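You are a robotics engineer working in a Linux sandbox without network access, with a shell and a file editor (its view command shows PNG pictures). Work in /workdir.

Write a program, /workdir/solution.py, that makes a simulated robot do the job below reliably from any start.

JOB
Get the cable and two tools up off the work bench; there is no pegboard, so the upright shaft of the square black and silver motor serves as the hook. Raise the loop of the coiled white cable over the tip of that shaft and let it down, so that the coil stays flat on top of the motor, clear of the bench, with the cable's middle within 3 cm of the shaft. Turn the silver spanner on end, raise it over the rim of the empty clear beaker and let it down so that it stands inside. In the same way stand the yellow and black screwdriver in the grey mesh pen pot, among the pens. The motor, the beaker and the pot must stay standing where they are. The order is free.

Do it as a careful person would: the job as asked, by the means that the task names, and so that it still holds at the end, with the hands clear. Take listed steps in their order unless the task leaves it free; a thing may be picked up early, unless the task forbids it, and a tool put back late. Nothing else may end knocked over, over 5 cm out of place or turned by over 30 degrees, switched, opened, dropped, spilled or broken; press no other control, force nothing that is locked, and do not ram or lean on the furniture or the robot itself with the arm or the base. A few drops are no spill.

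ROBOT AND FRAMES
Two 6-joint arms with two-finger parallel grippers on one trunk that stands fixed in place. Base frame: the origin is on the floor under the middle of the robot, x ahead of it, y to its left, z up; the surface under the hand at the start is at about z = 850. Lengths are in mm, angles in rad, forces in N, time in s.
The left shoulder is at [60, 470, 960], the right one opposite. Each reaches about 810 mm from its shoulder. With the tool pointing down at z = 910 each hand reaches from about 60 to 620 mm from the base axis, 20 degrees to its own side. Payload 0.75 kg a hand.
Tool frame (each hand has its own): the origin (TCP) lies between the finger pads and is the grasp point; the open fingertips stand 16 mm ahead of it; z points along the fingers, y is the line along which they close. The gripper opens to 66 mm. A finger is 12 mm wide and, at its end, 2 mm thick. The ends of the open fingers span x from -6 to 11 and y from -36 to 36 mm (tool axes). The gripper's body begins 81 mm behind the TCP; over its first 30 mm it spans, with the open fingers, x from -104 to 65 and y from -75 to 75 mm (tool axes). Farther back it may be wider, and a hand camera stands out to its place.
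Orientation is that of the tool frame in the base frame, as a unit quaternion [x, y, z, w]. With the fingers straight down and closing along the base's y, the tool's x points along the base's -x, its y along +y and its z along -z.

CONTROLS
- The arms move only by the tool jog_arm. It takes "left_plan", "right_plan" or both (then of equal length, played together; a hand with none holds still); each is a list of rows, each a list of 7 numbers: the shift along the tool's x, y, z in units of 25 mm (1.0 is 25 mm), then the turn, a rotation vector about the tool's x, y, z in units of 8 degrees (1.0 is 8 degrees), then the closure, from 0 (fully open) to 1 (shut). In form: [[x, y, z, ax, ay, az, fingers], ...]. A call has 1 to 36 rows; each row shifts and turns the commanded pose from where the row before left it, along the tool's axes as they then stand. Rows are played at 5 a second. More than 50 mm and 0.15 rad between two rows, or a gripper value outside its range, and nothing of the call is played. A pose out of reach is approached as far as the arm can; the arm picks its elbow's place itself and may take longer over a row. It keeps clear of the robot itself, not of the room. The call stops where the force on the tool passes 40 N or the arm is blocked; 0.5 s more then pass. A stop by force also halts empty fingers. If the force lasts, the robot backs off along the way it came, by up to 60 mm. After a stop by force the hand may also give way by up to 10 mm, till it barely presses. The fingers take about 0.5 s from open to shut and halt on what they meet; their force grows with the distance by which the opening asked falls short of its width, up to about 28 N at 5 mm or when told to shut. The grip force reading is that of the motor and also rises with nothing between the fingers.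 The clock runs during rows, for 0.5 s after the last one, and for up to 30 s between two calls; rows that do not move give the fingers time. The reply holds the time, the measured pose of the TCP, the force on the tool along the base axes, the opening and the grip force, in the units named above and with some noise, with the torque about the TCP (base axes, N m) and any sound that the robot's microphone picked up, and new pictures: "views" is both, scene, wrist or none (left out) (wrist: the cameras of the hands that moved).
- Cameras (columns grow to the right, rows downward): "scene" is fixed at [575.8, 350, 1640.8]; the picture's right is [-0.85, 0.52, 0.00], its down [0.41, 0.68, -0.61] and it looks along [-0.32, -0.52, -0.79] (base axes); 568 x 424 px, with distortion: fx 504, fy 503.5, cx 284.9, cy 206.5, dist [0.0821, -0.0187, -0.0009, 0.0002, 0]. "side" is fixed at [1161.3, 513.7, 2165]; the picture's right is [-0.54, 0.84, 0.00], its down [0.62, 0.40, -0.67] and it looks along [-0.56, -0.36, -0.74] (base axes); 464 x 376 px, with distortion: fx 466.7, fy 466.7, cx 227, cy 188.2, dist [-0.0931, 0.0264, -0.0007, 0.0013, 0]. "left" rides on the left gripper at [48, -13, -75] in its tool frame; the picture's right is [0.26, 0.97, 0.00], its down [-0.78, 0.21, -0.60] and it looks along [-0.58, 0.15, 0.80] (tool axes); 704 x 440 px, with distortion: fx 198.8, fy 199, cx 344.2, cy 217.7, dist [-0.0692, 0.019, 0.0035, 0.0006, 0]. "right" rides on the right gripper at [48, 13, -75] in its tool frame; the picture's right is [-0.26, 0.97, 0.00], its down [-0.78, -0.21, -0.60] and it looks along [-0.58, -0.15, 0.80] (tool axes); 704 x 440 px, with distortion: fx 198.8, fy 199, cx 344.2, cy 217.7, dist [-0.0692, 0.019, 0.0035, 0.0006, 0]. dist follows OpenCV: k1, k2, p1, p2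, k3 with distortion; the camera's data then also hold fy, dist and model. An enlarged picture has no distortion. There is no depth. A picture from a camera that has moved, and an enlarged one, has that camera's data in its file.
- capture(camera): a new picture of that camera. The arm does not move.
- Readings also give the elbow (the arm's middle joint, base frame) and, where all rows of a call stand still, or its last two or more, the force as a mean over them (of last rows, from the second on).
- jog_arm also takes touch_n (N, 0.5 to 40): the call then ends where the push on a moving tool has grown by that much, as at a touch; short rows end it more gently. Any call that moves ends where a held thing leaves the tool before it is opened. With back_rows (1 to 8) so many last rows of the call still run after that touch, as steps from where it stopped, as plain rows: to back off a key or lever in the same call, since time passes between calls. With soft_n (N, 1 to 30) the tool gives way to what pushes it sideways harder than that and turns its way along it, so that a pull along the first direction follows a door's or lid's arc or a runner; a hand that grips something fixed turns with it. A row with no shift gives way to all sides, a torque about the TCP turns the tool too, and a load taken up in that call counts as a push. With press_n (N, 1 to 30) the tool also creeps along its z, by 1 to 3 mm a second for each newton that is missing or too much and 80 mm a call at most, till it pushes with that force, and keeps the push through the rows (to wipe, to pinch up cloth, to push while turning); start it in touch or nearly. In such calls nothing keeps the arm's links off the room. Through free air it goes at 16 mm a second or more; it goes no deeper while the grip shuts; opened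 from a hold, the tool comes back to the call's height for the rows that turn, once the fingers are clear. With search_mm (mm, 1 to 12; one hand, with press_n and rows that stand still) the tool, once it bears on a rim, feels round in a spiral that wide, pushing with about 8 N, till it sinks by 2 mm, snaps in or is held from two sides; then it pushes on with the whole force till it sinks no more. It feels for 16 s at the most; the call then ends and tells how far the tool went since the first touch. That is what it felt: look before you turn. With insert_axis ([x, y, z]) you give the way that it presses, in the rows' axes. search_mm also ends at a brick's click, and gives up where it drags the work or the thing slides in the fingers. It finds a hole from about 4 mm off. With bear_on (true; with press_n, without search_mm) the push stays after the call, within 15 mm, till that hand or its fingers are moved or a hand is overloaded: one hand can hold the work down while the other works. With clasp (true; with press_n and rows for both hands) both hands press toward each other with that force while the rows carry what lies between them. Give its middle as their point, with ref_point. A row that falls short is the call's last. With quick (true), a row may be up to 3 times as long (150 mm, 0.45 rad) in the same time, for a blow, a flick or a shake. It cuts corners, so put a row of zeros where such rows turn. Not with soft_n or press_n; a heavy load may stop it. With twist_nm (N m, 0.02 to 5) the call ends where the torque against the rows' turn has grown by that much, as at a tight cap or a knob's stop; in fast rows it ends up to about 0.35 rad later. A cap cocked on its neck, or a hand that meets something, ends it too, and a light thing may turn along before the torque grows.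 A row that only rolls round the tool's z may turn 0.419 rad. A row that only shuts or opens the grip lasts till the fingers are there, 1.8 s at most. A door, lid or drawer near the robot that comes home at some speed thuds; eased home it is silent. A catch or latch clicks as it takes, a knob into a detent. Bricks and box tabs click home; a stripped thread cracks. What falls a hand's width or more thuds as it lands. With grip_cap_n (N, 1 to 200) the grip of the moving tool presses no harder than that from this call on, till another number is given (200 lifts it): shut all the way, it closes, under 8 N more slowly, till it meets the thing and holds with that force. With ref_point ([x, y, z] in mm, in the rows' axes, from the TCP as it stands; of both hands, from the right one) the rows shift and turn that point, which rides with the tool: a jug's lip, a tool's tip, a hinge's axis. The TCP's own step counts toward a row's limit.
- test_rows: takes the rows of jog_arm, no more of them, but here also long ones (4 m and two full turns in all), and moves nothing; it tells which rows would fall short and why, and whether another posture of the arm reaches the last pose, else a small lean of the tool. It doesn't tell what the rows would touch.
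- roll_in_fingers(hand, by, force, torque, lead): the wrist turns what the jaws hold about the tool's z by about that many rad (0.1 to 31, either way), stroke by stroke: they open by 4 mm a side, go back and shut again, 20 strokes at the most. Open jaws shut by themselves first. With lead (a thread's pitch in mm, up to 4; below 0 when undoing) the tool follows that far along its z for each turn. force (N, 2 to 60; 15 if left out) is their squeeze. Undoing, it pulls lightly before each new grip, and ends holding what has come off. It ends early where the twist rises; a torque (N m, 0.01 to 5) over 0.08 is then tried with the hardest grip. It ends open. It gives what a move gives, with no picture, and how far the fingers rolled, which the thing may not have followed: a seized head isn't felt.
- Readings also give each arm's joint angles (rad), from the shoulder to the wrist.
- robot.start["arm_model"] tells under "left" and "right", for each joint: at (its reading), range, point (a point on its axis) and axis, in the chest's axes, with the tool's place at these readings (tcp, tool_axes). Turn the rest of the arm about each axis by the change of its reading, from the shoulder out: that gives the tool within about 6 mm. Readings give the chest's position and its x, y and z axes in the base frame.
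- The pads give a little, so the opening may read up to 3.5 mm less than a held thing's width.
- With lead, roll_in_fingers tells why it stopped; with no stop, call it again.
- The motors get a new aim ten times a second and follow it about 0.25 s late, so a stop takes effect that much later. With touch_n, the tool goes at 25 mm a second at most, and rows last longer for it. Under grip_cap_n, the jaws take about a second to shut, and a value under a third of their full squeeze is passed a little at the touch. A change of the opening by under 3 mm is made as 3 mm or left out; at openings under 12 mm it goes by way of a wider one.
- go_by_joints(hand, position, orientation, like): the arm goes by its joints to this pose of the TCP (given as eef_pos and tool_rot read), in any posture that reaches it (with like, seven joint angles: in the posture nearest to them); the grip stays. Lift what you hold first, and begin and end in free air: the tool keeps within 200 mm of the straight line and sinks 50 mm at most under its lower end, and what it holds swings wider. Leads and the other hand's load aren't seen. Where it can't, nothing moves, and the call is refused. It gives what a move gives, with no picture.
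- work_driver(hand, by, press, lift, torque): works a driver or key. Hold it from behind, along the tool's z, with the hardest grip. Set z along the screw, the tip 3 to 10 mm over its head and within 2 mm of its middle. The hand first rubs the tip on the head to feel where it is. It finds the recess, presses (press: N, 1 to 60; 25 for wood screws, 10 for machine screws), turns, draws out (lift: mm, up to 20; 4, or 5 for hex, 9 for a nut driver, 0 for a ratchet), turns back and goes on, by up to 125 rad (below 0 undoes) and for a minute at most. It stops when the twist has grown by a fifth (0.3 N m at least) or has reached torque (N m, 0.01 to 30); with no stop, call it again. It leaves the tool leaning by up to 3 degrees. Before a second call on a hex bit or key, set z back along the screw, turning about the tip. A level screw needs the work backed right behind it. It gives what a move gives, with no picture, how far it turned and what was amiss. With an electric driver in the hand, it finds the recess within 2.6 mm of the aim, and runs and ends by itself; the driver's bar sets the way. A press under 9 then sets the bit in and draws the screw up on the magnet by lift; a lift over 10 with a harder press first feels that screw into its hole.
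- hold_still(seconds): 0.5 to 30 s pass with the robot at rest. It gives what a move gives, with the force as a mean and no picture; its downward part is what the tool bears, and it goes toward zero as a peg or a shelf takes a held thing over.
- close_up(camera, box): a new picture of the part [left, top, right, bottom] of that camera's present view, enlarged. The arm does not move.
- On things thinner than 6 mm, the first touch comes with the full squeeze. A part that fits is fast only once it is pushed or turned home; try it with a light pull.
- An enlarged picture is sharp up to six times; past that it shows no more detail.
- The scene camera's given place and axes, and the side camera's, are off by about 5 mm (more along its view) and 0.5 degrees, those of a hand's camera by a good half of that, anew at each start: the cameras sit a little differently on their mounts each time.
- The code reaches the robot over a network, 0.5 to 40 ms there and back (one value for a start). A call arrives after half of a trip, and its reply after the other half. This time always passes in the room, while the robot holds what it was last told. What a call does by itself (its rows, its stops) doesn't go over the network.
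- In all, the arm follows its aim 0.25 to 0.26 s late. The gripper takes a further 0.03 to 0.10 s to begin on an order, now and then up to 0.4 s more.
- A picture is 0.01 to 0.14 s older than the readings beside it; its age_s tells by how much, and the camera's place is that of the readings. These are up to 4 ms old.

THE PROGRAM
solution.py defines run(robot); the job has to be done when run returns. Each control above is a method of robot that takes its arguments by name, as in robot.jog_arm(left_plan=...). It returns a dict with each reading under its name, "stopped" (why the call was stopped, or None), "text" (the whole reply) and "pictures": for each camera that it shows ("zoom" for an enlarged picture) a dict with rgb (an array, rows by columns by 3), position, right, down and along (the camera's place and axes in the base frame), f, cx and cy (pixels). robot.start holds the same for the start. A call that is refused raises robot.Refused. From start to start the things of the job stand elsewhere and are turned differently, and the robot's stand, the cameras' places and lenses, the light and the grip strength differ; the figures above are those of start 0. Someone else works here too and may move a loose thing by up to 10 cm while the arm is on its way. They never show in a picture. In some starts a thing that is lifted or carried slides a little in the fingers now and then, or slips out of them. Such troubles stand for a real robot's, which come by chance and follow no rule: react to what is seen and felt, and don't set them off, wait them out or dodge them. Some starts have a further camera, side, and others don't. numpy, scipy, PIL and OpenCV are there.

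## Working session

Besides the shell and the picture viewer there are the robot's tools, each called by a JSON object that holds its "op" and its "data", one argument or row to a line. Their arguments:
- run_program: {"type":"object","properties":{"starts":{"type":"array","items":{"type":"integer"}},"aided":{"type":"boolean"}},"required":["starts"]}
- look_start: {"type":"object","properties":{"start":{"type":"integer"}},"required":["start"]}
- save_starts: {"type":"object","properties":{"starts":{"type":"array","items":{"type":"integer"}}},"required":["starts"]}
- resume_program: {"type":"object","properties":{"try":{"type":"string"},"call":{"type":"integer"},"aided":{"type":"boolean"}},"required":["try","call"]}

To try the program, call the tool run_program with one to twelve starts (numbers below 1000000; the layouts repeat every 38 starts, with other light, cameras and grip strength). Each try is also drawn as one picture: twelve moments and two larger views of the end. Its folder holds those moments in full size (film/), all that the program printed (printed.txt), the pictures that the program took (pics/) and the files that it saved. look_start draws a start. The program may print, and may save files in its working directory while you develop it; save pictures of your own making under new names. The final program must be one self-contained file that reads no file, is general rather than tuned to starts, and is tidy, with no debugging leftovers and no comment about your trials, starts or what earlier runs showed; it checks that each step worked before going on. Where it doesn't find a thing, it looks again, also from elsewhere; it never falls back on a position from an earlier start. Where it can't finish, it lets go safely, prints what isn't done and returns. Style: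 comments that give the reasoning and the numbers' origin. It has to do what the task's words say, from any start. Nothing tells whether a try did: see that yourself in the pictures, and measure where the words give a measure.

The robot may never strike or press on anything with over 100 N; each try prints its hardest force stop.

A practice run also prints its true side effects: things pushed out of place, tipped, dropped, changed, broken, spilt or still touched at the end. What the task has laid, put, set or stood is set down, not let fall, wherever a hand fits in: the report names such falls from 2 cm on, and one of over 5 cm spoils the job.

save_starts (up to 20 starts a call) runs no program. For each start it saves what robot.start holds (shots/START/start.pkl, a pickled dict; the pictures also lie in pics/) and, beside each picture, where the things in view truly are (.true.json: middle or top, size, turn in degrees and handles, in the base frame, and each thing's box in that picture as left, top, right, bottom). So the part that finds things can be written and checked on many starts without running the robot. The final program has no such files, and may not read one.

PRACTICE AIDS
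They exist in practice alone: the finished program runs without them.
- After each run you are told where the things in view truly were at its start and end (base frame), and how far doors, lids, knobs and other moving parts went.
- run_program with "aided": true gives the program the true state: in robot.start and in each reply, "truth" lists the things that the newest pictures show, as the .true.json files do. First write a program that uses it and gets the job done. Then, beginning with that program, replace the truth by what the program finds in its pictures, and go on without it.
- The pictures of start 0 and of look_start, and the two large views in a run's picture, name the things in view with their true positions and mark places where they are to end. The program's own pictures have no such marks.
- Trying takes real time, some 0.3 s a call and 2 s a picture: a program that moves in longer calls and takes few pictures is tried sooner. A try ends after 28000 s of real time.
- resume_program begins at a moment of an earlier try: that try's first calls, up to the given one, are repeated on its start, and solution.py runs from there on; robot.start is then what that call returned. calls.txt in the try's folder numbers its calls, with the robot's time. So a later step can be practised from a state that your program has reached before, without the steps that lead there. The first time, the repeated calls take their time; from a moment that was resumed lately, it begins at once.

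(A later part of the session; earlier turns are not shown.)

```bash
cd /workdir/dev; cat src/b_see*
```

```text
# ----------------------------------------------------------------------------------------------------------------------
# Seeing
# ----------------------------------------------------------------------------------------------------------------------

# The cues that a picture is turned into, each running from -1 or 0 to 1:
#   EDGE, EDGE_ACROSS  strength and direction of an edge, as the cosine and sine of twice its angle
#   LIGHT              lighter or darker than the bench
#   SHINE, SHADE       a thin light or dark line: polished steel, the rim of the mesh pot, the rim of the glass
#   YELLOW, CAP        the colour of the screwdriver's handle, and of a pen's red or blue cap
#   NEW                differs from an earlier picture of the same view
EDGE, EDGE_ACROSS, LIGHT, SHINE, SHADE, YELLOW, CAP, NEW = range(8)
OFF_PICTURE = -1e5  # stands for the pixel of a point that a camera cannot see


def silhouette(project, shape, solids):
    """A mask of the pixels that these convex solids cover."""
    mask = np.zeros(shape, np.uint8)
    for points in solids:
        pixels = project(points)
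        pixels = pixels[pixels[:, 0] > OFF_PICTURE]
        if len(pixels) > 2:
            cv2.fillConvexPoly(mask, cv2.convexHull(pixels.round().astype(np.int32)), 1)
    return mask


def disc(radius):
    return cv2.getStructuringElement(cv2.MORPH_ELLIPSE, (2 * round(radius) + 1,) * 2)


def blur(image, sigma):
    return cv2.GaussianBlur(image, (0, 0), sigma)


class View:
    """A picture with its camera. What lies behind the `hidden` solids is left out of all scores.

    The `erased` solids are painted over with the colour round them, as if they had been taken away.
    """

    def __init__(self, picture, hidden=(), erased=()):
        self.rgb = picture["rgb"]
        self.place = np.array(picture["position"], float)
        self.axes = np.array([picture[key] for key in ("right", "down", "along")], float)
        self.focal = np.array([picture["f"], picture.get("fy", picture["f"])])
        self.centre = np.array([picture["cx"], picture["cy"]])
        self.dist = picture.get("dist", np.zeros(5))
        self.size = np.array(self.rgb.shape[1::-1])
        self.clear = 1 - silhouette(self.project, self.rgb.shape[:2], hidden)
        if len(erased):
            gone = silhouette(self.project, self.rgb.shape[:2], erased)[..., None]
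            self.rgb = np.where(gone, cv2.medianBlur(self.rgb, 121), self.rgb)  # a window wider than a tool is thick

    def project(self, points):
        """Pixels of points, by OpenCV's lens model."""
        seen = (np.asarray(points, float) - self.place) @ self.axes.T
        x, y = np.moveaxis(seen[..., :2] / np.maximum(seen[..., 2:], 1e-3), -1, 0)
        k1, k2, p1, p2, k3 = self.dist
        r2 = x * x + y * y
        gain = 1 + r2 * (k1 + r2 * (k2 + r2 * k3))
        bent = np.stack([x * gain + 2 * p1 * x * y + p2 * (r2 + 2 * x * x),
                         y * gain + 2 * p2 * x * y + p1 * (r2 + 2 * y * y)], -1)
        # Beyond about 1.5 times the corner's radius the polynomial may fold back into the picture.
        limit = 2.2 * ((np.maximum(self.centre, self.size - self.centre) / self.focal) ** 2).sum()
        return np.where((r2 < limit)[..., None], self.centre + self.focal * bent, OFF_PICTURE)


def cues(log, earlier, clear, grain):
    """The cue maps of a picture with `grain` mm to a pixel.

    Colours come as logarithms and are taken relative to the bench, which fills most of the picture, so that neither
    brightness nor colour cast matters. Each cue starts above the cameras' grain (about 0.02) and saturates at a
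    moderate contrast, so that the faint outline of the glass counts nearly as much as a bold one. With an `earlier`
    picture only edges that have changed count, which takes the background out.
    """
    usual = (log[clear] if clear.any() else log[0])[::7]
    bright = edged = blur(log.mean(2), 0.7)
    new = np.zeros_like(bright)
    if earlier is not None:
        change = blur(log - earlier, 0.8)
        # Broad changes are shadows or exposure. The median filter that finds them needs bytes: 200 steps to a unit.
        change -= cv2.medianBlur(np.clip(128.5 + 200 * change, 0, 255).astype(np.uint8), 61) / np.float32(200) - 0.64
        edged = change.mean(2)
        new = np.clip((np.sqrt((change ** 2).mean(2)) - 0.03) / 0.15, 0, 1)
    gx, gy = (cv2.Sobel(edged, cv2.CV_32F, *order, scale=1 / 8) for order in ((1, 0), (0, 1)))
    xx, yy, xy = (blur(product, 0.9) for product in (gx * gx, gy * gy, gx * gy))
    energy = xx + yy + 0.02 ** 2
    light = np.tanh((bright - np.median(usual.mean(1))) / 0.5)
    shine, shade = (np.tanh(cv2.morphologyEx(bright, hat, disc(4 / grain)) / 0.1)  # lines up to 8 mm wide
                    for hat in (cv2.MORPH_TOPHAT, cv2.MORPH_BLACKHAT))
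    r, g, b = np.moveaxis(blur(log, 1.0) - np.median(usual - usual.mean(1, keepdims=True), 0), -1, 0)
    yellow = np.clip((g - b - np.abs(r - g - 0.1) - 0.1) / 0.25, 0, 1)  # red and green alike, blue well below
    cap = np.clip((np.maximum(r - np.maximum(g, b), b - r) - 0.15) / 0.25, 0, 1)
    return (xx - yy) / energy, 2 * xy / energy, light, shine, shade, yellow, cap, new


class Patch:
    """The cues within `radius` of a point, as an ideal camera would see them that looks straight at it.

    A pixel covers 1 to 1.8 mm there whatever the camera, so the same models and filters serve for all of them.
    """

    def __init__(self, view, centre, radius, earlier=None):
        self.place = view.place
        along = unit(centre - view.place)
        right = unit(np.cross(view.axes[1], along))
        self.axes = np.array([right, np.cross(along, right), along])
        distance = np.linalg.norm(centre - view.place)
        grain = np.clip(distance / view.focal[0], 1.0, 1.8)
        self.focal, self.half = distance / grain, int(radius / grain)
        steps = np.arange(-self.half, self.half + 1) / self.focal
        rays = along + steps[None, :, None] * right + steps[:, None, None] * self.axes[1]

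        def resample(source):
            pixels = source.project(source.place + rays).astype(np.float32)
            shrink = source.focal[0] / self.focal
            rgb = blur(source.rgb, 0.4 * shrink) if shrink > 1.3 else source.rgb  # against aliasing
            rgb = cv2.remap(rgb, pixels, None, cv2.INTER_LINEAR, borderMode=cv2.BORDER_REPLICATE)
            clear = cv2.erode(cv2.remap(source.clear, pixels, None, cv2.INTER_NEAREST), np.ones((5, 5), np.uint8))
            return np.log(rgb + np.float32(12)), clear > 0  # the 12 keeps the grain of black parts small

        log, clear = resample(view)
        earlier, was_clear = resample(earlier) if earlier else (None, True)
        clear &= was_clear
        clear[[0, -1]] = clear[:, [0, -1]] = False
        self.clear = clear.astype(np.float32)
        # The maps are stacked one under the other, so that a single look-up reads all cues of a model.
        self.cues = np.concatenate([cue * clear for cue in cues(log, earlier, clear, grain)]).astype(np.float32)

    def project(self, points):
        seen = (points - self.place) @ self.axes.T
        return (self.half + self.focal * seen[..., :2] / np.maximum(seen[..., 2:], 1)).astype(np.float32)

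    def share(self, points):
        """The share of the points that is in the picture and not hidden by an arm."""
        return float(cv2.remap(self.clear, self.project(points)[None], None, cv2.INTER_NEAREST).mean())

    def score(self, model, R, places):
        """How well the model, turned by R, matches at each of these nearby places: 1 at best, about 0 on bare bench."""
        points, tangents = model.points @ R.T, model.tangents @ R.T
        rays = points + places.mean(0) - self.place
        # Offsets are taken square to the line of sight, which is where the outline of a round part lies.
        across = unit(np.cross(tangents, rays) + 1e-9)
        points = points + model.offsets[:, None] * across + model.lifts[:, None] * np.cross(tangents, across)
        points, rays, tangents = points @ self.axes.T, rays @ self.axes.T, tangents @ self.axes.T
        # An edge counts as far as it runs the way that the model's line does in the picture.
        run = tangents[:, :2] * rays[:, 2:] - rays[:, :2] * tangents[:, 2:]
        double = 2 * np.arctan2(run[:, 1], run[:, 0])
        weights = model.weights * np.select([model.cues == EDGE, model.cues == EDGE_ACROSS],
                                            [-np.cos(double), -np.sin(double)], 1)
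        origins, points = ((places - self.place) @ self.axes.T).astype(np.float32), points.astype(np.float32)
        scale = np.float32(self.focal) / np.maximum(origins[:, 2:] + points[:, 2], 1)
        u = (origins[:, :1] + points[:, 0]) * scale + self.half
        v = np.clip((origins[:, 1:2] + points[:, 1]) * scale + self.half, 0, 2 * self.half)
        v += (model.cues * (2 * self.half + 1)).astype(np.float32)
        return cv2.remap(self.cues, u, v, cv2.INTER_LINEAR) @ weights.astype(np.float32)


# Models are drawn with lines of spots. A spot is a point, the line's direction there, and the radius of the round part
# that has the line for its axis (0 for a flat part).

def segment(a, b, count, thick=0):
    points = np.linspace(a, b, count)
    return [(point, unit(points[-1] - points[0]), thick) for point in points]


def axis(low, high, count, thick=0, y=0, z=0):
    return segment((low, y, z), (high, y, z), count, thick)


def circle(centre, radius, count, span=(0, 360)):
    angles = np.radians(span[0] + (np.arange(count) + 0.5) / count * (span[1] - span[0]))
    return [(centre + radius * level(a), level(a + np.pi / 2), 0) for a in angles]


def square(half, z, count):
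    """The sides of a square, without its corners, which are chamfered on the motor."""
    corners = [half * 2 ** 0.5 * level(a) + z * UP for a in np.radians([45, 135, 225, 315, 45])]
    return [spot for a, b in zip(corners, corners[1:]) for spot in segment(a + (b - a) / 6, b + (a - b) / 6, count)]


def pens(low, high, count):
    return [spot for a, b, _ in pen_rods() for spot in segment(a + low * (b - a), a + high * (b - a), count)]


class Model:
    """What a thing looks like. It repeats after a turn of `period` degrees (0: it is round).

    Each part is a line of spots followed by marks (cue, offset, weight): that cue is expected `offset` mm to either
    side of the line, or, with a weight below zero, speaks against the thing. The lines follow the measured shape. A
    mark weighs more the better it tells the thing from its surroundings; the weights are scaled to a best score of 1.
    """

    def __init__(self, period, *parts):
        rows = []
        for spots, *marks in parts:
            for cue, offset, weight in marks:
                sides = {-offset, offset}
                channels = (EDGE, EDGE_ACROSS) if cue == EDGE else (cue,)
                rows += [(*point, *tangent, side, max(thick ** 2 - side ** 2, 0) ** 0.5, channel,
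                          weight / len(spots) / len(sides))
                         for (point, tangent, thick), side, channel in itertools.product(spots, sides, channels)]
        table = np.array(rows)
        self.points, self.tangents = table[:, :3], table[:, 3:6]
        self.offsets, self.lifts, self.cues = table[:, 6], table[:, 7], table[:, 8].astype(int)
        counted = (self.cues != EDGE_ACROSS) & (table[:, 9] > 0)
        self.weights = table[:, 9] / table[counted, 9].sum()
        self.outline = self.points[counted]
        self.reach = np.hypot(*self.outline[:, :2].T).max()
        self.period = np.radians(period)


def handle(x):
    """The screwdriver's handle, ending at x: yellow at both ends, black between them, no yellow round it."""
    return [(axis(x - 93, x - 87, 2, 14), (YELLOW, 6, 2), (YELLOW, 24, -2)),
            (axis(x - 74, x - 28, 3, 15), (YELLOW, 0, -2.5)),
            (axis(x - 16, x, 2, 13), (YELLOW, 7, 3), (YELLOW, 21, -2)),
            (axis(x - 112, x + 16, 2), (YELLOW, 0, -1.5))]


# The things as they are on the bench.
MODELS = {
    # A white ring, and two white plugs side by side.
    "cable": Model(
        360,
        (circle((0, 0, 0), RING_R, 14, (-70, 250)), (EDGE, RING_TUBE, 3), (LIGHT, 0, 4), (LIGHT, 10, -4)),
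        (axis(57, 71, 2, y=12.5) + axis(57, 71, 2, y=-12.5), (EDGE, 6, 1.2), (LIGHT, 0, 1.8), (LIGHT, 12, -1))),
    # A light, tapering shank that stops at both ends, a ring with a dark hole, and the two jaws.
    "spanner": Model(
        360,
        (segment((-52, 7.5, 0), (60, 5.2, 0), 7) + segment((-52, -7.5, 0), (60, -5.2, 0), 7), (EDGE, 0, 2)),
        (axis(-52, 60, 6), (LIGHT, 2, 1.5), (SHINE, 3, 1), (LIGHT, 11, -0.7), (EDGE, 19, -0.5), (YELLOW, 0, -2)),
        (axis(-115, -97, 2) + axis(97, 115, 2), (EDGE, 5, -0.7)),
        (circle((75.5, 0, 1), 8.5, 8, (-140, 140)), (EDGE, 0, 2), (SHINE, 0, 0.3)),
        (circle((75.5, 0, 1), 2, 2), (SHINE, 0, -0.4), (SHADE, 0, 1)),
        (circle((-72, 0, 0), 12.5, 3, (50, 145)) + circle((-72, 0, 0), 12.5, 3, (-145, -50)),
         (EDGE, 0, 0.7), (SHINE, 0, 1.2), (LIGHT, 0, 0.3))),
    # After a slip the spanner can come to rest on its narrow side. It then shows as a thin bright line.
    "spanner on edge": Model(
        360,
        (segment((-48, 0, 16), (58, 0, 13), 9),
         (SHINE, 0, 3), (LIGHT, 0, 3), (LIGHT, 7, -2.5), (EDGE, 2, 2), (YELLOW, 0, -2)),
        (axis(-76, -64, 2, z=22) + axis(71, 79, 2, z=17), (SHINE, 1, 1.5), (LIGHT, 0, 0.5), (EDGE, 4, 1)),
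        (axis(-110, -93, 3, z=14) + axis(93, 110, 3, z=14), (EDGE, 2, -1), (SHINE, 0, -1))),
    # The handle, and a thin bright blade.
    "screwdriver": Model(
        360,
        *handle(0),
        (axis(-75, -30, 4, 15), (LIGHT, 6, -0.5)),
        (axis(-85, -35, 4), (EDGE, 16.5, 0.8)),
        (axis(14, 82, 7), (EDGE, 2, 2.4), (SHINE, 0, 1.8))),
    # A silver square on a black body, and the shaft.
    "motor": Model(
        90,
        (square(27, MOTOR_H - 1, 3), (EDGE, 0, 4)),
        (square(21, MOTOR_H, 2), (LIGHT, 0, 3)),
        (square(34, MOTOR_H - 4, 2), (LIGHT, 0, -2)),
        (square(27, 3, 2), (EDGE, 0, 1.5)),
        (square(24, 35, 2), (LIGHT, 0, -1)),
        (segment((0, 0, MOTOR_H + 5), (0, 0, SHAFT_H - 4), 2), (EDGE, 3.5, 1.3), (SHADE, 3, 0.7))),
    # Glass shows only as a thin dark rim, and faintly at its foot and sides.
    "beaker": Model(
        0,
        (circle((0, 0, 95), 34, 24), (EDGE, 0, 2.5), (SHADE, 0, 5), (SHADE, 4, -2.5), (SHINE, 0, -1)),
        (circle((0, 0, 2), 32, 12), (EDGE, 0, 1.2)),
        (segment((0, 0, 15), (0, 0, 80), 5), (EDGE, 32.5, 1.7), (SHADE, 32.5, 0.5))),
    # A bright rim, the foot, and three capped pens, whose bearing tells where the gaps between them are.
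    "pot": Model(
        120,
        (circle((0, 0, 97), 39, 20), (EDGE, 0, 3), (SHINE, 0, 4), (SHINE, 4.5, -1.5)),
        (circle((0, 0, 3), 39, 12), (EDGE, 0, 2.5)),
        (pens(0.8, 0.95, 2), (CAP, 0, 3), (CAP, 10, -2), (EDGE, 4, 1.5), (LIGHT, 0, -1.5)),
        (pens(0.25, 0.65, 3), (EDGE, 3, 1.5), (LIGHT, 0, 1))),
}

# The things in the hand. On end, steel mirrors the room and may be as dark as the bench, so these models rest on what
# is NEW in the picture. The blank stretch beyond each end fixes where the tip is.
RAISED = {
    "cable": MODELS["cable"],
    "spanner": Model(
        360,
        (segment((-52, 7, 0), (60, 5.2, 0), 7) + segment((-52, -7, 0), (60, -5.2, 0), 7), (EDGE, 1, 3)),
        (axis(-52, 60, 10), (NEW, 0, 4), (NEW, 13, -3)),
        (circle((75.5, 0, 1), 8.5, 8), (NEW, 0, 1.5)),
        (circle((-72, 0, 0), 11.5, 3, (50, 145)) + circle((-72, 0, 0), 11.5, 3, (-145, -50)), (NEW, 0, 1.5)),
        (axis(-114, -98, 3) + axis(98, 114, 3), (NEW, 0, -2), (NEW, 8, -2))),
    "screwdriver": Model(
        360,
        *handle(-6),
        (axis(22, 96, 8), (EDGE, 2, 2.5), (NEW, 0, 2.5), (NEW, 8, -2), (YELLOW, 0, -2)),
        (axis(95, 100, 2), (NEW, 0, 1)),
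        (axis(106, 116, 3), (NEW, 0, -1))),
}

# The tools as they stand in their pots, x downward: mainly the part that shows above the rim.
STOOD = {
    "spanner": Model(
        360,
        (axis(-55, -25, 5), (NEW, 0, 4), (NEW, 15, -3), (EDGE, 5, 2)),
        (axis(-80, -62, 4), (NEW, 5, 4), (NEW, 22, -3)),
        (axis(-15, 60, 6), (NEW, 0, 2), (EDGE, 5, 1)),
        (axis(-114, -98, 3), (NEW, 0, -2))),
    "screwdriver": Model(
        360,
        (axis(-95, -87, 2, 14), (YELLOW, 7, 3), (YELLOW, 26, -2)),
        (axis(-16, 0, 2, 13), (YELLOW, 6, 2)),
        (axis(-78, -24, 5), (NEW, 8, 2), (NEW, 25, -1.5), (EDGE, 16, 1))),
}


def share(patch, model, pose):
    return patch.share(pose.apply(model.outline))


def grid(spans, steps):
    """All points of a regular grid from -span to +span along each axis."""
    axes = [np.arange(-int(span / step), int(span / step) + 1) * step for span, step in zip(spans, steps)]
    return np.stack(np.meshgrid(*axes, indexing="ij"), -1).reshape(-1, len(axes))


def fit(patches, model, pose, shift, twist, step=3.0, doubt=0.02):
    """The best score, summed over the patches, within +-shift and +-twist of `pose`, and the pose that has it.

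    The first grid is about as fine as a cue is wide; two more halve the step. A pose at the window's border loses
    `doubt`, so that what the pictures leave open stays near the guess.
    """
    spans = np.array([*shift, *twist], float)
    steps = step * np.array([1, 1, 1, *[1 / model.reach] * 3])
    best, window = np.zeros(6), spans
    for _ in range(3):
        moves, turns = best[:3] + grid(window[:3], steps[:3]), best[3:] + grid(window[3:], steps[3:])
        scores = np.array([sum(patch.score(model, R, pose.p + moves) for patch in patches)
                           for R in turn(turns) @ pose.R])
        away = ((moves / (spans[:3] + 1e-9)) ** 2).sum(1) + ((turns / (spans[3:] + 1e-9)) ** 2).sum(1)[:, None]
        k, n = np.unravel_index(np.argmax(scores - doubt * away), scores.shape)
        best = np.concatenate([moves[n], turns[k]])
        window, steps = 1.01 * steps * (spans > 0), steps / 2
    return float(scores[k, n]), Pose(pose.p + best[:3], turn(best[3:]) @ pose.R)


def search(patch, model, centre, spans, count=8):
    """The best (score, pose) pairs of a thing that is level and turned any way within +-spans of `centre`.

    The area is cut into tiles of up to +-72 mm, across which the line of sight hardly changes. In each the three best
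    separate peaks of a coarse grid (4 mm; 6 mm at the model's far end) are kept, and the best of all are refined.
    """
    found = []
    step = 6.0 / model.reach
    yaws = np.linspace(0, model.period, int(model.period / step) + 1, endpoint=False)
    tiles = np.ceil(np.array(spans) / 72).astype(int)
    half = np.array(spans) / tiles
    for i, j in np.ndindex(*tiles):
        places = centre + (*((2 * np.array([i, j]) + 1 - tiles) * half), 0) + grid((*(half + 2), 0), (4, 4, 1))
        if patch.share(places[::37]) == 0:
            continue
        scores = np.array([patch.score(model, rot_z(yaw), places) for yaw in yaws])
        best, turned = scores.max(0), scores.argmax(0)
        for _ in range(3):
            n = best.argmax()
            found.append((best[n], Pose(places[n], rot_z(yaws[turned[n]]))))
            best[np.linalg.norm(places - places[n], axis=1) < 12] = -1
    found.sort(key=lambda item: -item[0])
    twist = (0, 0, step if model.period else 0)
    refined = [fit([patch], model, pose, (4, 4, 0), twist, 2.0, 0) for _, pose in found[:count]]
    return sorted(refined, key=lambda item: -item[0])


def find_hand(patches, tcp, solids, height):
    """The score of the hand's silhouette among what is NEW, and how far the hand is from where it is read.

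    Six degrees of error over the hand's length and the cameras' own errors come to about 30 mm; 48 mm are searched.
    One camera cannot tell height from distance, so then `height`, the span searched upward and downward, is 0.
    """
    moves = grid((48, 48, height), (2, 2, 4))
    scores = -0.05 * ((moves / (48, 48, 20)) ** 2).sum(1)
    for patch in patches:
        # The fingers and their rail should be NEW, and a 9 pixel fringe round them should not.
        hand, whole = (silhouette(patch.project, patch.clear.shape, part) for part in (solids[:5], solids))
        fringe = cv2.dilate(hand, disc(9)) > whole
        template = (hand / max(hand.sum(), 1) - fringe / max(fringe.sum(), 1)).astype(np.float32)
        new = np.split(patch.cues, 8)[NEW] - patch.clear / 2
        margin = 80  # pixels, enough for the longest of the moves
        match = cv2.matchTemplate(np.pad(new, margin), template, cv2.TM_CCORR)
        shifts = margin + patch.project(tcp + moves)[None] - patch.project(tcp)
        scores += cv2.remap(match, shifts, None, cv2.INTER_LINEAR)[0]
    return scores.max() / len(patches), moves[scores.argmax()]


def find_held(patches, name, tool, held, resting):
    """The score and pose of a tool in the hand at `tool`, where it was last known to sit at `held`.

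    Between two flat pads a tool can pivot far and slide along itself, but hardly anything else, so only those are
    searched widely. Pivoting costs score, and more so once the tool is `resting` and half hidden in its pot.
    """
    model = (STOOD if resting and name == "screwdriver" else RAISED)[name]
    doubt = 0.8 if resting else 0.2
    height = 6 * (len(patches) > 1 and not resting)
    found = []
    moves = grid((20, 8, 8), (5, 4, 4))  # along the tool, then along the base's x and y
    away = 0.02 * ((moves / (20, 8, 8)) ** 2).sum(1)
    for droop, swing in itertools.product(np.radians(np.arange(-72, 73, 4)), np.radians([-6, -3, 0, 3, 6])):
        slipped = pivoted(name, held, droop, swing)
        if long_end(name, held) * slipped.R[2, 0] > -0.6:  # any farther back, the long end would be in the hand's body
            pose = tool @ slipped
            places = pose.p + np.outer(moves[:, 0], pose.R[:, 0]) + moves[:, [1, 2, 0]] * (1, 1, 0)
            scores = sum(patch.score(model, pose.R, places) for patch in patches) - away - doubt * abs(droop)
            found.append((scores.max(), Pose(places[scores.argmax()], pose.R)))
    return fit(patches, model, max(found, key=lambda item: item[0])[1], (5, 5, height), (0.06, 0.06, 0.06))


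def find_stood(patch, name, floor):
    """The best score of a tool that stands in the beaker or pot whose inner floor has its middle at `floor`.

    Only poses count that are inside the wall (radius 36 mm, and 5 mm for error) both at the tip and at the rim.
    """
    found = []
    depth = RIM_H - FLOOR
    feet = grid((36, 36, 0), (4, 4, 1))
    for heading, lean in np.radians(list(itertools.product(range(0, 360, 10), range(5, 46, 5)))):
        R = rot_z(heading) @ rot_y(lean + np.pi / 2)
        lifted = max(depth - 72 / np.tan(lean), 0)  # leaning farther than the width allows, its tip is up the wall
        at_rim = feet + (depth - lifted) * np.tan(lean) * level(heading)
        inside = np.maximum(np.linalg.norm(feet, axis=1), np.linalg.norm(at_rim, axis=1)) < 41
        places = floor + feet[inside] + lifted * UP - LENGTH[name] / 2 * R[:, 0]
        scores = patch.score(STOOD[name], R, places)
        found.append((scores.max(), Pose(places[scores.argmax()], R)))
    return fit([patch], STOOD[name], max(found, key=lambda item: item[0])[1], (4, 4, 4), (0.06, 0.06, 0))[0]
```

```bash
cd /workdir/dev; cat src/e_job*
```

```text
# ----------------------------------------------------------------------------------------------------------------------
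# The job
# ----------------------------------------------------------------------------------------------------------------------

# Scores from which a match is believed. Each lies between what the thing itself scores in such a picture and what the
# clutter does; faint things (glass, mesh) score lower than bold ones.
SURE = {"motor": 0.6, "cable": 0.62, "pot": 0.42, "screwdriver": 0.72, "spanner": 0.6, "spanner on edge": 0.74,
        "beaker": 0.47}  # in a fixed camera
EXPECTED = 0.12  # so much less will do at the very place where the thing was seen last
SURE_NEAR = {"cable": 0.62, "spanner": 0.33, "spanner on edge": 0.5, "screwdriver": 0.6}  # in a hand's camera
SURE_HAND = 0.3  # the hand's silhouette
SURE_HELD = {"cable": 0.45, "spanner": 0.5, "screwdriver": 0.5}  # a thing in the hand
SURE_PLACED, LIKELY_PLACED = 0.65, 0.4  # a thing in its place
SURE_STANDING = 0.35  # a target that is partly covered by its thing

# The openings that mean a good grip: the coil's wall, the spanner's shank (across its faces or its edges, but not at a
# flared end) and the handle, each with an allowance for the pads' give.
HELD_WIDTH = {"cable": (6, 16), "spanner": (2, 15.2), "screwdriver": (22, 38)}

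AREA_MIDDLE, AREA_SPANS = np.array([420.0, 0.0, BENCH]), (216, 576)  # the part of the bench that the hands reach
NEARBY = (110, 110)  # someone may move a thing by up to 100 mm
EASIEST_FIRST = ("motor", "cable", "pot", "screwdriver", "spanner", "beaker")  # bold things give the cameras' skew
ORDER = ("cable", "spanner", "screwdriver")  # what ends tallest comes last, so that it is in nothing's way
ATTEMPTS = 9  # for each thing, three at a time
def note(*words): pass


def discs(centre, *sizes):
    """Points on level circles about `centre`, each given as (radius, height)."""
    return np.array([centre + radius * level(a) + height * UP
                     for radius, height in sizes for a in np.arange(12) * np.pi / 6])


class Camera:
    """A fixed camera. Its mounting error makes it see a thing a little off the agreed place: that is its skew there."""

    def __init__(self, robot, name):
        self.robot, self.name = robot, name
        self.whole = View(robot.start["pictures"][name])
        self.skews = {}
        self.backdrops = {}  # for each thing, the box round its target and how that looked before the thing came

    def skew(self, name=None):
        return self.skews.get(name, np.median(list(self.skews.values()) or [np.zeros(3)], 0))

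    def frame(self, points):
        """The box of the picture that holds these points, or None if next to nothing of it is in view."""
        pixels = self.whole.project(points + self.skew())
        pixels = np.clip(pixels[pixels[:, 0] > OFF_PICTURE], 0, self.whole.size).astype(int)
        if len(pixels) > 1 and np.ptp(pixels, axis=0).min() > 20:
            return [*pixels.min(0).tolist(), *pixels.max(0).tolist()]
        return None

    def picture(self, box=None):
        if box:
            return self.robot.close_up(camera=self.name, box=box)["pictures"]["zoom"]
        return self.robot.capture(camera=self.name)["pictures"][self.name]


@dataclass
class Load:
    """A thing that fingers have been closed on."""
    name: str
    arm: Arm
    origin: Pose  # where the hand was at the grip
    offset: np.ndarray  # the arm's correction there
    grip: Pose  # how the thing sat in the hand at the grip
    held: Pose  # how it sat at the latest sight
    ray: np.ndarray = None  # the line along which that sight leaves its place open, scaled to a rise of 1
    returns: int = 0  # how often putting it back has been begun

    @property
    def pose(self):
        return self.arm.pose @ self.held


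class Job:
    def __init__(self, robot):
        self.robot = robot
        self.arms = [Arm(robot, side) for side in ("left", "right")]
        self.cameras = [Camera(robot, name) for name in ("scene", "side") if name in robot.start["pictures"]]
        self.eyes = [camera.whole.place for camera in self.cameras]
        self.things = {}  # the latest known pose of each thing
        self.looks = {name: name for name in EASIEST_FIRST}  # the model that it matched
        self.placed = set()
        self.load = None
        self.tried = {name: [] for name in TARGET}

    # Finding the things

    def view(self, camera, picture, target=None, shown=None, erased=()):
        """A fixed camera's picture with the arms masked, but for the one that is to be `shown`."""
        hidden = [solid + camera.skew(target) for arm in self.arms if arm is not shown for solid in arm.solids()]
        return View(picture, hidden, erased)

    def wrist_patch(self, arm, centre, radius):
        """A new picture from a hand's camera, with the fingers masked."""
        picture = self.robot.capture(camera=arm.side)["pictures"][arm.side]
        view = View({**picture, "position": picture["position"] + arm.offset}, arm.solids()[:4])
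        return Patch(view, centre, radius)

    def candidates(self, name, look, patches, centre, spans):
        """Places where a thing may be, as (support, look, whether it is the old place, each camera's sighting).

        Whatever one camera finds is put to all of them: one that has a clear view and sees nothing there counts
        against it, one whose view is blocked does not.
        """
        model, sure = MODELS[look], SURE[look]
        known = self.things.get(name) if look == self.looks[name] else None
        guesses = [known] if known else []
        centre = np.array([*centre[:2], BENCH + REST.get(name, 0)])
        for camera, patch in patches.items():
            found = search(patch, model, centre + camera.skew(name), spans)[:2]
            guesses += [pose.shifted(-camera.skew(name)) for score, pose in found if score > sure - 0.05]
        for guess in guesses:
            support, sightings = EXPECTED * (guess is known), {}
            for camera, patch in patches.items():
                # Each camera is off by 5 mm and half a degree, so two may differ by 45 mm till their skew is known.
                window = 8 if guess is known and name in camera.skews else 25 if camera.skews else 45
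                twist = (0, 0, 0.1 if model.period else 0)
                score, pose = fit([patch], model, guess.shifted(camera.skew(name)), (window, window, 0), twist)
                visible = share(patch, model, pose)
                note("locate", name, camera.name, guess is known, score, visible, pose, look)
                support += score - sure * visible
                if score > (max(visible, 0.4) * (sure - EXPECTED) if guess is known else sure):
                    sightings[camera] = pose
            if sightings:
                yield support, look, guess is known, sightings

    def locate(self, name, patches, centre, spans, refine=True):
        """Look for a thing and note its pose. Without `refine`, a thing that has not moved keeps its noted pose."""
        looks = [name, "spanner on edge"] if name == "spanner" and self.tried[name] else [name]
        options = [option for look in looks for option in self.candidates(name, look, patches, centre, spans)]
        if not options:
            return False
        _, self.looks[name], unmoved, sightings = max(options, key=lambda option: option[0])
        if refine or not unmoved:
            place = np.mean([pose.p - camera.skew(name) for camera, pose in sightings.items()], 0)
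            self.things[name] = Pose(place, next(iter(sightings.values())).R)
            for camera, pose in sightings.items():
                camera.skews[name] = pose.p - place
        return True

    def survey(self, pictures=None):
        """Look for all things that are not done with, first near their old places, and return those that are seen."""
        patches = {}
        for camera in self.cameras:
            view = self.view(camera, pictures[camera.name] if pictures else camera.picture())
            patches[camera] = Patch(view, AREA_MIDDLE + 40 * UP, 700)
        finished = [*self.placed, *(TARGET[name] for name in self.placed)]
        return [name for name in EASIEST_FIRST if name not in finished
                and ((name in self.things and self.locate(name, patches, self.things[name].p, NEARBY))
                     or self.locate(name, patches, AREA_MIDDLE, AREA_SPANS))]

    def hunt(self, name):
        """Look again for a thing that the survey missed: in enlarged pictures, then with each hand's camera."""
        spans = (216, 216)  # a third of the area, and some overlap
        for y in (0, -350, 350):
            spot = AREA_MIDDLE + (0, y, 0)
            patches = {}
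            for camera in self.cameras:
                picture = camera.picture(camera.frame(discs(spot, (300, 0))))
                patches[camera] = Patch(self.view(camera, picture), spot, 400)
            if self.locate(name, patches, spot, spans):
                return
        for arm, y in itertools.product(self.arms, (60, 330)):
            spot = np.array([400, np.sign(arm.shoulder[1]) * y, BENCH + REST.get(name, 0)])
            self.travel(arm, lookout(arm, pointing(bearing(spot - arm.shoulder), 0.5), spot))
            if name in self.survey():  # the parked arm may have hidden it
                self.park()
                return
            found = search(self.wrist_patch(arm, spot, 400), MODELS[self.looks[name]], spot, spans)
            self.park()
            if found and found[0][0] > SURE[self.looks[name]]:
                self.things[name] = found[0][1]
                return
        raise Setback(f"the {name} is nowhere to be seen")

    def surroundings(self, name):
        """The middle and outline of the space in which a thing gets placed, wide enough for its target being moved."""
        top = HOVER[name] + LENGTH.get(name, MOTOR_H) + 25
        centre = self.things[TARGET[name]].p
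        return centre + top / 3 * UP, discs(centre, (150, 0), (160, 95), (110, top))

    def near_target(self, name, view, earlier=None):
        return Patch(view, self.surroundings(name)[0], 280, earlier)

    def take_backdrops(self, name):
        """Take enlarged pictures round the target: to locate it closely, and to tell later what is NEW there.

        The thing itself is erased from them, or the place that it leaves would look like it.
        """
        target, patches = TARGET[name], {}
        for camera in self.cameras:
            balls = load_balls(name, self.things[name].shifted(camera.skew(name)))
            ghost = [discs(ball[:3], (ball[3] + 12, 0), (ball[3], ball[3])) for ball in balls]
            box = camera.frame(self.surroundings(name)[1])
            picture = camera.picture(box)
            camera.backdrops[name] = box, self.view(camera, picture, erased=ghost)
            patches[camera] = self.near_target(name, self.view(camera, picture))
        if not self.locate(target, patches, self.things[target].p, NEARBY):
            raise Setback(f"a closer look does not show the {target}")

    def changes(self, camera, name, picture, shown=None):
        """A picture set against its backdrop, with the camera shifted so that it sees the target at the noted place."""
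        target = TARGET[name]
        patch = self.near_target(name, self.view(camera, picture, target, shown), camera.backdrops[name][1])
        patch.place = patch.place - camera.skew(target)
        return patch

    # Getting about

    def room(self, arm, *without):
        stood = [TARGET[name] for name in self.placed if name in LENGTH]
        return Room(self.things, stood, self.arms, arm, without)

    def travel(self, arm, goal):
        opening = max(arm.opening, OPEN * (1 - arm.closure))
        if self.load and self.load.arm is arm:
            name, held = self.load.name, self.load.held
            droops = (0, 0.45, 0.9) if name in LENGTH else (0,)  # a tool may pivot in the fingers on the way
            swayed = np.concatenate([load_balls(name, pivoted(name, held, droop)) for droop in droops])
            arm.glide(self.room(arm, name).way(goal, opening, load_balls(name, held), swayed), CARRY_SPEED)
        else:
            arm.glide(self.room(arm).way(goal, opening), FREE_SPEED)
        arm.settle(goal)

    @staticmethod
    def rise(arm, height):
        if height - arm.pose.p[2] > 15:
            arm.glide([raised(arm, arm.pose, height - arm.pose.p[2])], NEAR_SPEED)

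    def park(self):
        """Take both hands out of the way. A correction holds only for the posture it was made in, so it is dropped."""
        for arm in self.arms:
            if np.linalg.norm(arm.pose.p - arm.offset - arm.parked.p) > 40:
                self.rise(arm, ABOVE_ALL)
                self.travel(arm, arm.parked.shifted(arm.offset))
            arm.correct(-arm.offset)

    # Picking up

    def aim_by_wrist(self, arm, name):
        """Correct the arm by where its camera sees the thing. False if the thing is gone or shows better elsewhere."""
        look, guess = self.looks[name], self.things[name]
        patch = self.wrist_patch(arm, guess.p, 220)
        score, seen = fit([patch], MODELS[look], guess, (24, 24, 0), (0, 0, 0.3))
        elsewhere, _ = fit([patch], MODELS[look], guess, (100, 100, 0), (0, 0, 0.3), 4.0)
        note("hover", name, score, share(patch, MODELS[look], seen), guess, seen, patch, arm.pose, elsewhere)
        # This close, the fingers hide and shade part of the thing, so less is asked of the match.
        if elsewhere > score + 0.08 or score < 0.75 * SURE_NEAR[look] * max(share(patch, MODELS[look], seen), 0.4):
            return False
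        arm.correct(guess.p - seen.p)
        self.things[name] = Pose(guess.p, seen.R)
        return True

    def approach(self, name):
        """Bring a hand to 50 mm above its grip on the thing, and return the arm and the grip."""
        def choose(arms, habit):
            return best_grasp([self.room(arm, name) for arm in arms], self.eyes, name, self.things[name],
                              self.things[TARGET[name]], self.tried[name], habit)

        arm, grip = choose(self.arms, 0.0)
        arm.closure = 1 - GRIP_OPENING[name] / OPEN
        self.travel(arm, lookout(arm, (self.things[name] @ grip).R, self.things[name].p))

        # Things may have been moved meanwhile. If the fixed cameras still see this one, any difference in the hand's
        # picture is the arm's error; if not, that picture is searched more widely and taken at its word.
        confirmed = name in self.survey()
        guess, look = self.things[name], self.looks[name]
        patch = self.wrist_patch(arm, guess.p, 280)
        found = search(patch, MODELS[look], guess.p, (45, 45) if confirmed else (130, 130))
        note("lookout", name, confirmed, guess, found[:3], patch, arm.pose)
        if not found or found[0][0] < SURE_NEAR[look]:
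            raise Setback(f"the hand's camera does not find the {name}")
        seen = found[0][1]
        self.things[name] = Pose(guess.p if confirmed else seen.p, seen.R)
        arm, grip = choose([arm], 1.0)
        arm.correct(self.things[name].p - seen.p)
        hover = (self.things[name] @ grip).shifted(50 * UP)
        self.travel(arm, raised(arm, hover, 70))
        arm.move(hover)
        if not self.aim_by_wrist(arm, name):
            raise Setback(f"the {name} is no longer under the hand")
        return arm, grip

    def straddle(self, arm, name, grip):
        """Set the open fingertips on the bench to either side of the thing, within 8 mm of the grip."""
        # The bench is met within about 7 mm of where it is expected. Twice that too high, the fingers are on a thing;
        # lower than that, they are past the bench's edge and go back to the bench's height.
        for _ in range(3):
            tool = self.things[name] @ grip
            arm.move(tool.shifted(20 * UP))
            short = arm.lower(tool, overshoot=9)
            note("down", name, short, tool, arm.pose)
            if short > 14:
                raise Setback(f"the fingers met something above the {name}")
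            if short > -9:
                arm.correct(-short * UP)
            else:
                self.rise(arm, tool.p[2] + 30)
                arm.move(tool.shifted(3 * UP))
            if not self.aim_by_wrist(arm, name):
                break
            if flat_distance((self.things[name] @ grip).p, arm.pose.p) < 8:
                return
            self.rise(arm, tool.p[2] + 20)
        raise Setback(f"the {name} is not between the fingers")

    def pick(self, name):
        arm, grip = self.approach(name)
        self.tried[name].append((arm.side, grip))
        self.straddle(arm, name, grip)
        held = in_hand(name, grip)
        self.load = load = Load(name, arm, arm.pose, arm.offset, held, held)
        arm.shut()
        note("shut", name, arm.opening, arm.pose)
        if not HELD_WIDTH[name][0] < arm.opening < HELD_WIDTH[name][1]:
            arm.release(GRIP_OPENING[name])
            raise Setback(f"the fingers did not close well on the {name}")
        if name == "spanner" and arm.opening < 8:  # so thin a grip is on its faces: it stands on edge in the fingers
            load.grip = load.held = held @ Pose(8 * UP, turn((np.pi / 2, 0, 0)))

    # Putting in place

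    def sight_hand(self, load, pictures):
        """Correct the arm by its hand's silhouette, which leaves only the slip to be found from the slender tool."""
        arm = load.arm
        fingers = arm.pose.apply(arm.shape(arm.opening)[0])
        patches = [self.changes(camera, load.name, picture, arm) for camera, picture in pictures.items()]
        patches = [patch for patch in patches if patch.share(fingers) > 0.5]
        if not patches:
            return False
        score, astray = find_hand(patches, arm.pose.p, arm.solids(), 16 * (len(patches) > 1))
        note("hand", load.name, score, astray, len(patches), patches, False, arm.pose)
        if score < SURE_HAND:
            return False
        arm.correct(astray)
        return True

    def sight(self, load, resting):
        """Find the held thing and its target in the same pictures, so that the cameras' errors cancel.

        `resting` tells that the thing has been let down, so that its height is known. False if either is not seen.
        """
        name, arm, target, model = load.name, load.arm, TARGET[load.name], RAISED[load.name]
        pictures = {camera: camera.picture(camera.backdrops[name][0]) for camera in self.cameras}
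        trusted = {camera: picture for camera, picture in pictures.items() if target in camera.skews}
        if name in LENGTH and not resting and not self.sight_hand(load, trusted):
            return False
        plain = {camera: self.near_target(name, self.view(camera, picture)) for camera, picture in pictures.items()}
        if not self.locate(target, plain, self.things[target].p, NEARBY, refine=False):
            return False
        patches = [self.changes(camera, name, picture) for camera, picture in trusted.items()]
        patches = [patch for patch in patches if share(patch, model, load.pose) > 0.4]
        if not patches:
            return False
        if name in LENGTH:
            score, seen = find_held(patches, name, arm.pose, load.held if resting else load.grip, resting)
        else:
            height = 20 * (len(patches) > 1 and not resting)
            score, seen = fit(patches, model, load.pose, (32, 32, height), (0.18, 0.18, 0.3), 4.0)
        visible = sum(share(patch, model, seen) for patch in patches)
        note("sight", name, score, visible, len(patches), load.pose, seen, self.things[target], patches, resting, arm.pose)
        if score < SURE_HELD[name] * max(visible, 0.4):
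            return False
        if name == "cable":
            arm.correct(((seen @ load.held.inverse()).p - arm.pose.p) * (1, 1, 0))
        elif resting and seen.R[:, 0] @ load.pose.R[:, 0] > np.cos(0.2):
            return True  # half hidden, a tool shows only a gross slip better than the sight from above did
        load.held = arm.pose.inverse() @ seen
        ray = UP if len(patches) > 1 else patches[0].place - seen.p
        load.ray = ray / ray[2]
        return True

    def well_placed(self, load, placing):
        """Whether a thing that rests in the fingers will be right once they open."""
        target = self.things[TARGET[load.name]].p
        if load.name == "cable":
            # The shaft is inside the coil's 24 mm, and the middle within the task's 30 mm, with 6 and 8 mm for error.
            middle = load.pose.apply((RING_TO_MIDDLE, 0, 0))
            return flat_distance(load.pose.p, target) < 18 and flat_distance(middle, target) < 22
        # The tip has passed inside the rim, and the screwdriver's is well over toward the wall that it leans away from.
        tip, top = load.pose.apply(tool_ends(load.name, load.held))
        entered = flat_distance(tip + (RIM_H - FLOOR) * placing.slope, target) < 28
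        behind = (target - tip) @ unit((top - tip) * (1, 1, 0))
        return entered and (load.name == "spanner" or behind > 14)

    def place(self, load):
        """Carry the thing over its target, sight and correct till it needs no more, let it down, check, and let go."""
        name, arm = load.name, load.arm
        shun, aimed = [], False
        self.rise(arm, arm.pose.p[2] + 130)
        arm.correct(-arm.offset)
        for _ in range(10):
            if not arm.holds():
                raise Setback(f"the {name} slipped out of the fingers")
            # A sight holds for the posture that it was made in, so after one the wrist should stay as it is.
            placing = best_placing(self.room(arm, name), self.eyes, name, load.held, self.things[TARGET[name]],
                                   arm.pose, habit=3.0 if aimed else 0.15, shun=shun)
            if placing is None:
                raise Setback(f"the hand cannot bring the {name} to its place as it holds it")
            near = (flat_distance(arm.pose.p, placing.above.p) < 15
                    and np.linalg.norm(turn_between(arm.pose.R, placing.above.R)) < 0.14)
            self.travel(arm, placing.above)
            if not (aimed and near):
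                aimed = self.sight(load, False)
                if not aimed:
                    shun.append(placing.above.R)  # show it to the cameras from another side
                continue
            short = arm.lower(placing.down, placing.slope)
            note("lowered", name, short, placing.down, arm.pose)
            # The touch gives the true height, and so the place along the line of sight. Stopping much too high, the
            # coil has met the shaft (24 mm), or a tool the rim or a pen.
            if short < (16 if name == "cable" else 30):
                arm.correct(-short * load.ray)
                self.sight(load, True)
                if arm.holds() and short > -OVERSHOOT and self.well_placed(load, placing):
                    self.let_go(load, placing)
                    return
            elif name in LENGTH and abs(RIM_H - FLOOR - short) < 25:
                arm.correct((RIM_H - FLOOR - short) * load.ray)
            arm.glide([arm.pose.shifted(max(placing.above.p[2] - arm.pose.p[2], 20) * placing.slope)], NEAR_SPEED)
            aimed = False
        raise Setback(f"the {name} could not be brought into place")

    def let_go(self, load, placing):
        arm = load.arm
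        self.things[load.name] = load.pose
        self.placed.add(load.name)
        arm.release(LET_GO[load.name])
        arm.glide([arm.pose.shifted(pose.p - placing.down.p) for pose in (placing.eased, placing.away)], EASE_SPEED)
        self.rise(arm, arm.pose.p[2] + 90)

    def put_back(self, load):
        """After a setback, lay what is still held down where it came from, or failing that where the hand is."""
        arm, name = load.arm, load.name
        if not arm.holds():
            # What left the fingers over its target may be in it. The review will tell.
            if flat_distance(load.pose.p, self.things[TARGET[name]].p) < 50 and load.pose.p[2] > BENCH + 50:
                self.placed.add(name)
            return
        load.returns += 1
        if load.returns <= 3:
            turned = np.linalg.norm(turn_between(arm.pose.R, load.origin.R)) > 0.3
            if turned or flat_distance(arm.pose.p, load.origin.p) > 40:
                self.rise(arm, BENCH + 80 + HOVER[name] * (1 + (name != "cable")))  # first out of its target
                self.travel(arm, raised(arm, load.origin, 130))
            arm.correct(load.offset - arm.offset)
            arm.move(load.origin.shifted(40 * UP))
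            arm.lower(load.origin)
        elif load.returns == 4:
            arm.lower(arm.pose.shifted((load.origin.p - arm.pose.p) * UP))
        arm.release(GRIP_OPENING[name])

    # Checking

    def likeness_in_place(self, camera, name):
        """How well a new picture shows the thing as the task wants it; 0 unless its target stands where it stood."""
        target = TARGET[name]
        foot, picture = self.things[target].p, camera.picture(camera.backdrops[name][0])
        plain = self.near_target(name, self.view(camera, picture))
        standing = search(plain, MODELS[target], foot + camera.skew(target), (40, 40))
        if not standing or standing[0][0] < SURE_STANDING:
            return 0
        patch = self.changes(camera, name, picture)
        if name in LENGTH:
            return find_stood(patch, name, foot + FLOOR * UP)
        found = search(patch, RAISED[name], foot + (MOTOR_H + REST[name]) * UP, (24, 24))
        if found and flat_distance(found[0][1].apply((RING_TO_MIDDLE, 0, 0)), foot) < 30:  # the task's 3 cm
            return found[0][0]
        return 0

    def review(self):
        """With the hands parked, check all that was placed. A doubtful thing counts unless it shows on the bench."""
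        for name in sorted(self.placed):
            score = max(self.likeness_in_place(camera, name) for camera in self.cameras)
            note("in place", name, score)
            if score < SURE_PLACED:
                self.placed.remove(name)
                pose = self.things.pop(name)
                if score > LIKELY_PLACED and name not in self.survey():
                    self.placed.add(name)
                    self.things[name] = pose

    def attempt(self, name):
        seen = self.survey()
        for wanted in (name, TARGET[name]):
            if wanted not in seen:
                self.hunt(wanted)
        self.take_backdrops(name)
        self.pick(name)
        self.place(self.load)

    def do(self):
        self.survey(self.robot.start["pictures"])
        attempts = dict.fromkeys(ORDER, 0)
        # Each round first leaves the hands empty and parked, so that the job ends that way whatever is left undone.
        # There are twice as many rounds as attempts, since that clearing up can meet with a setback too.
        for _ in range(2 * len(ORDER) * ATTEMPTS):
            try:
                if self.load:
                    self.put_back(self.load)
                    self.load = None
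                self.park()
                self.review()
                left = [name for name in ORDER if name not in self.placed and attempts[name] < ATTEMPTS]
                if not left:
                    break
                name = min(left, key=lambda name: attempts[name] // 3)  # a hard thing may be easier with others gone
                attempts[name] += 1
                self.attempt(name)
            except Exception as trouble:  # a refused call or an unreadable picture must not leave a thing in the air
                print(f"Setback: {trouble}.")
        for name, target in TARGET.items():
            if name in self.placed:
                print(f"The {name} is in its place at the {target}.")
            else:
                print(f"Not done: the {name} is not in its place at the {target}.")


def run(robot):
    Job(robot).do()
```

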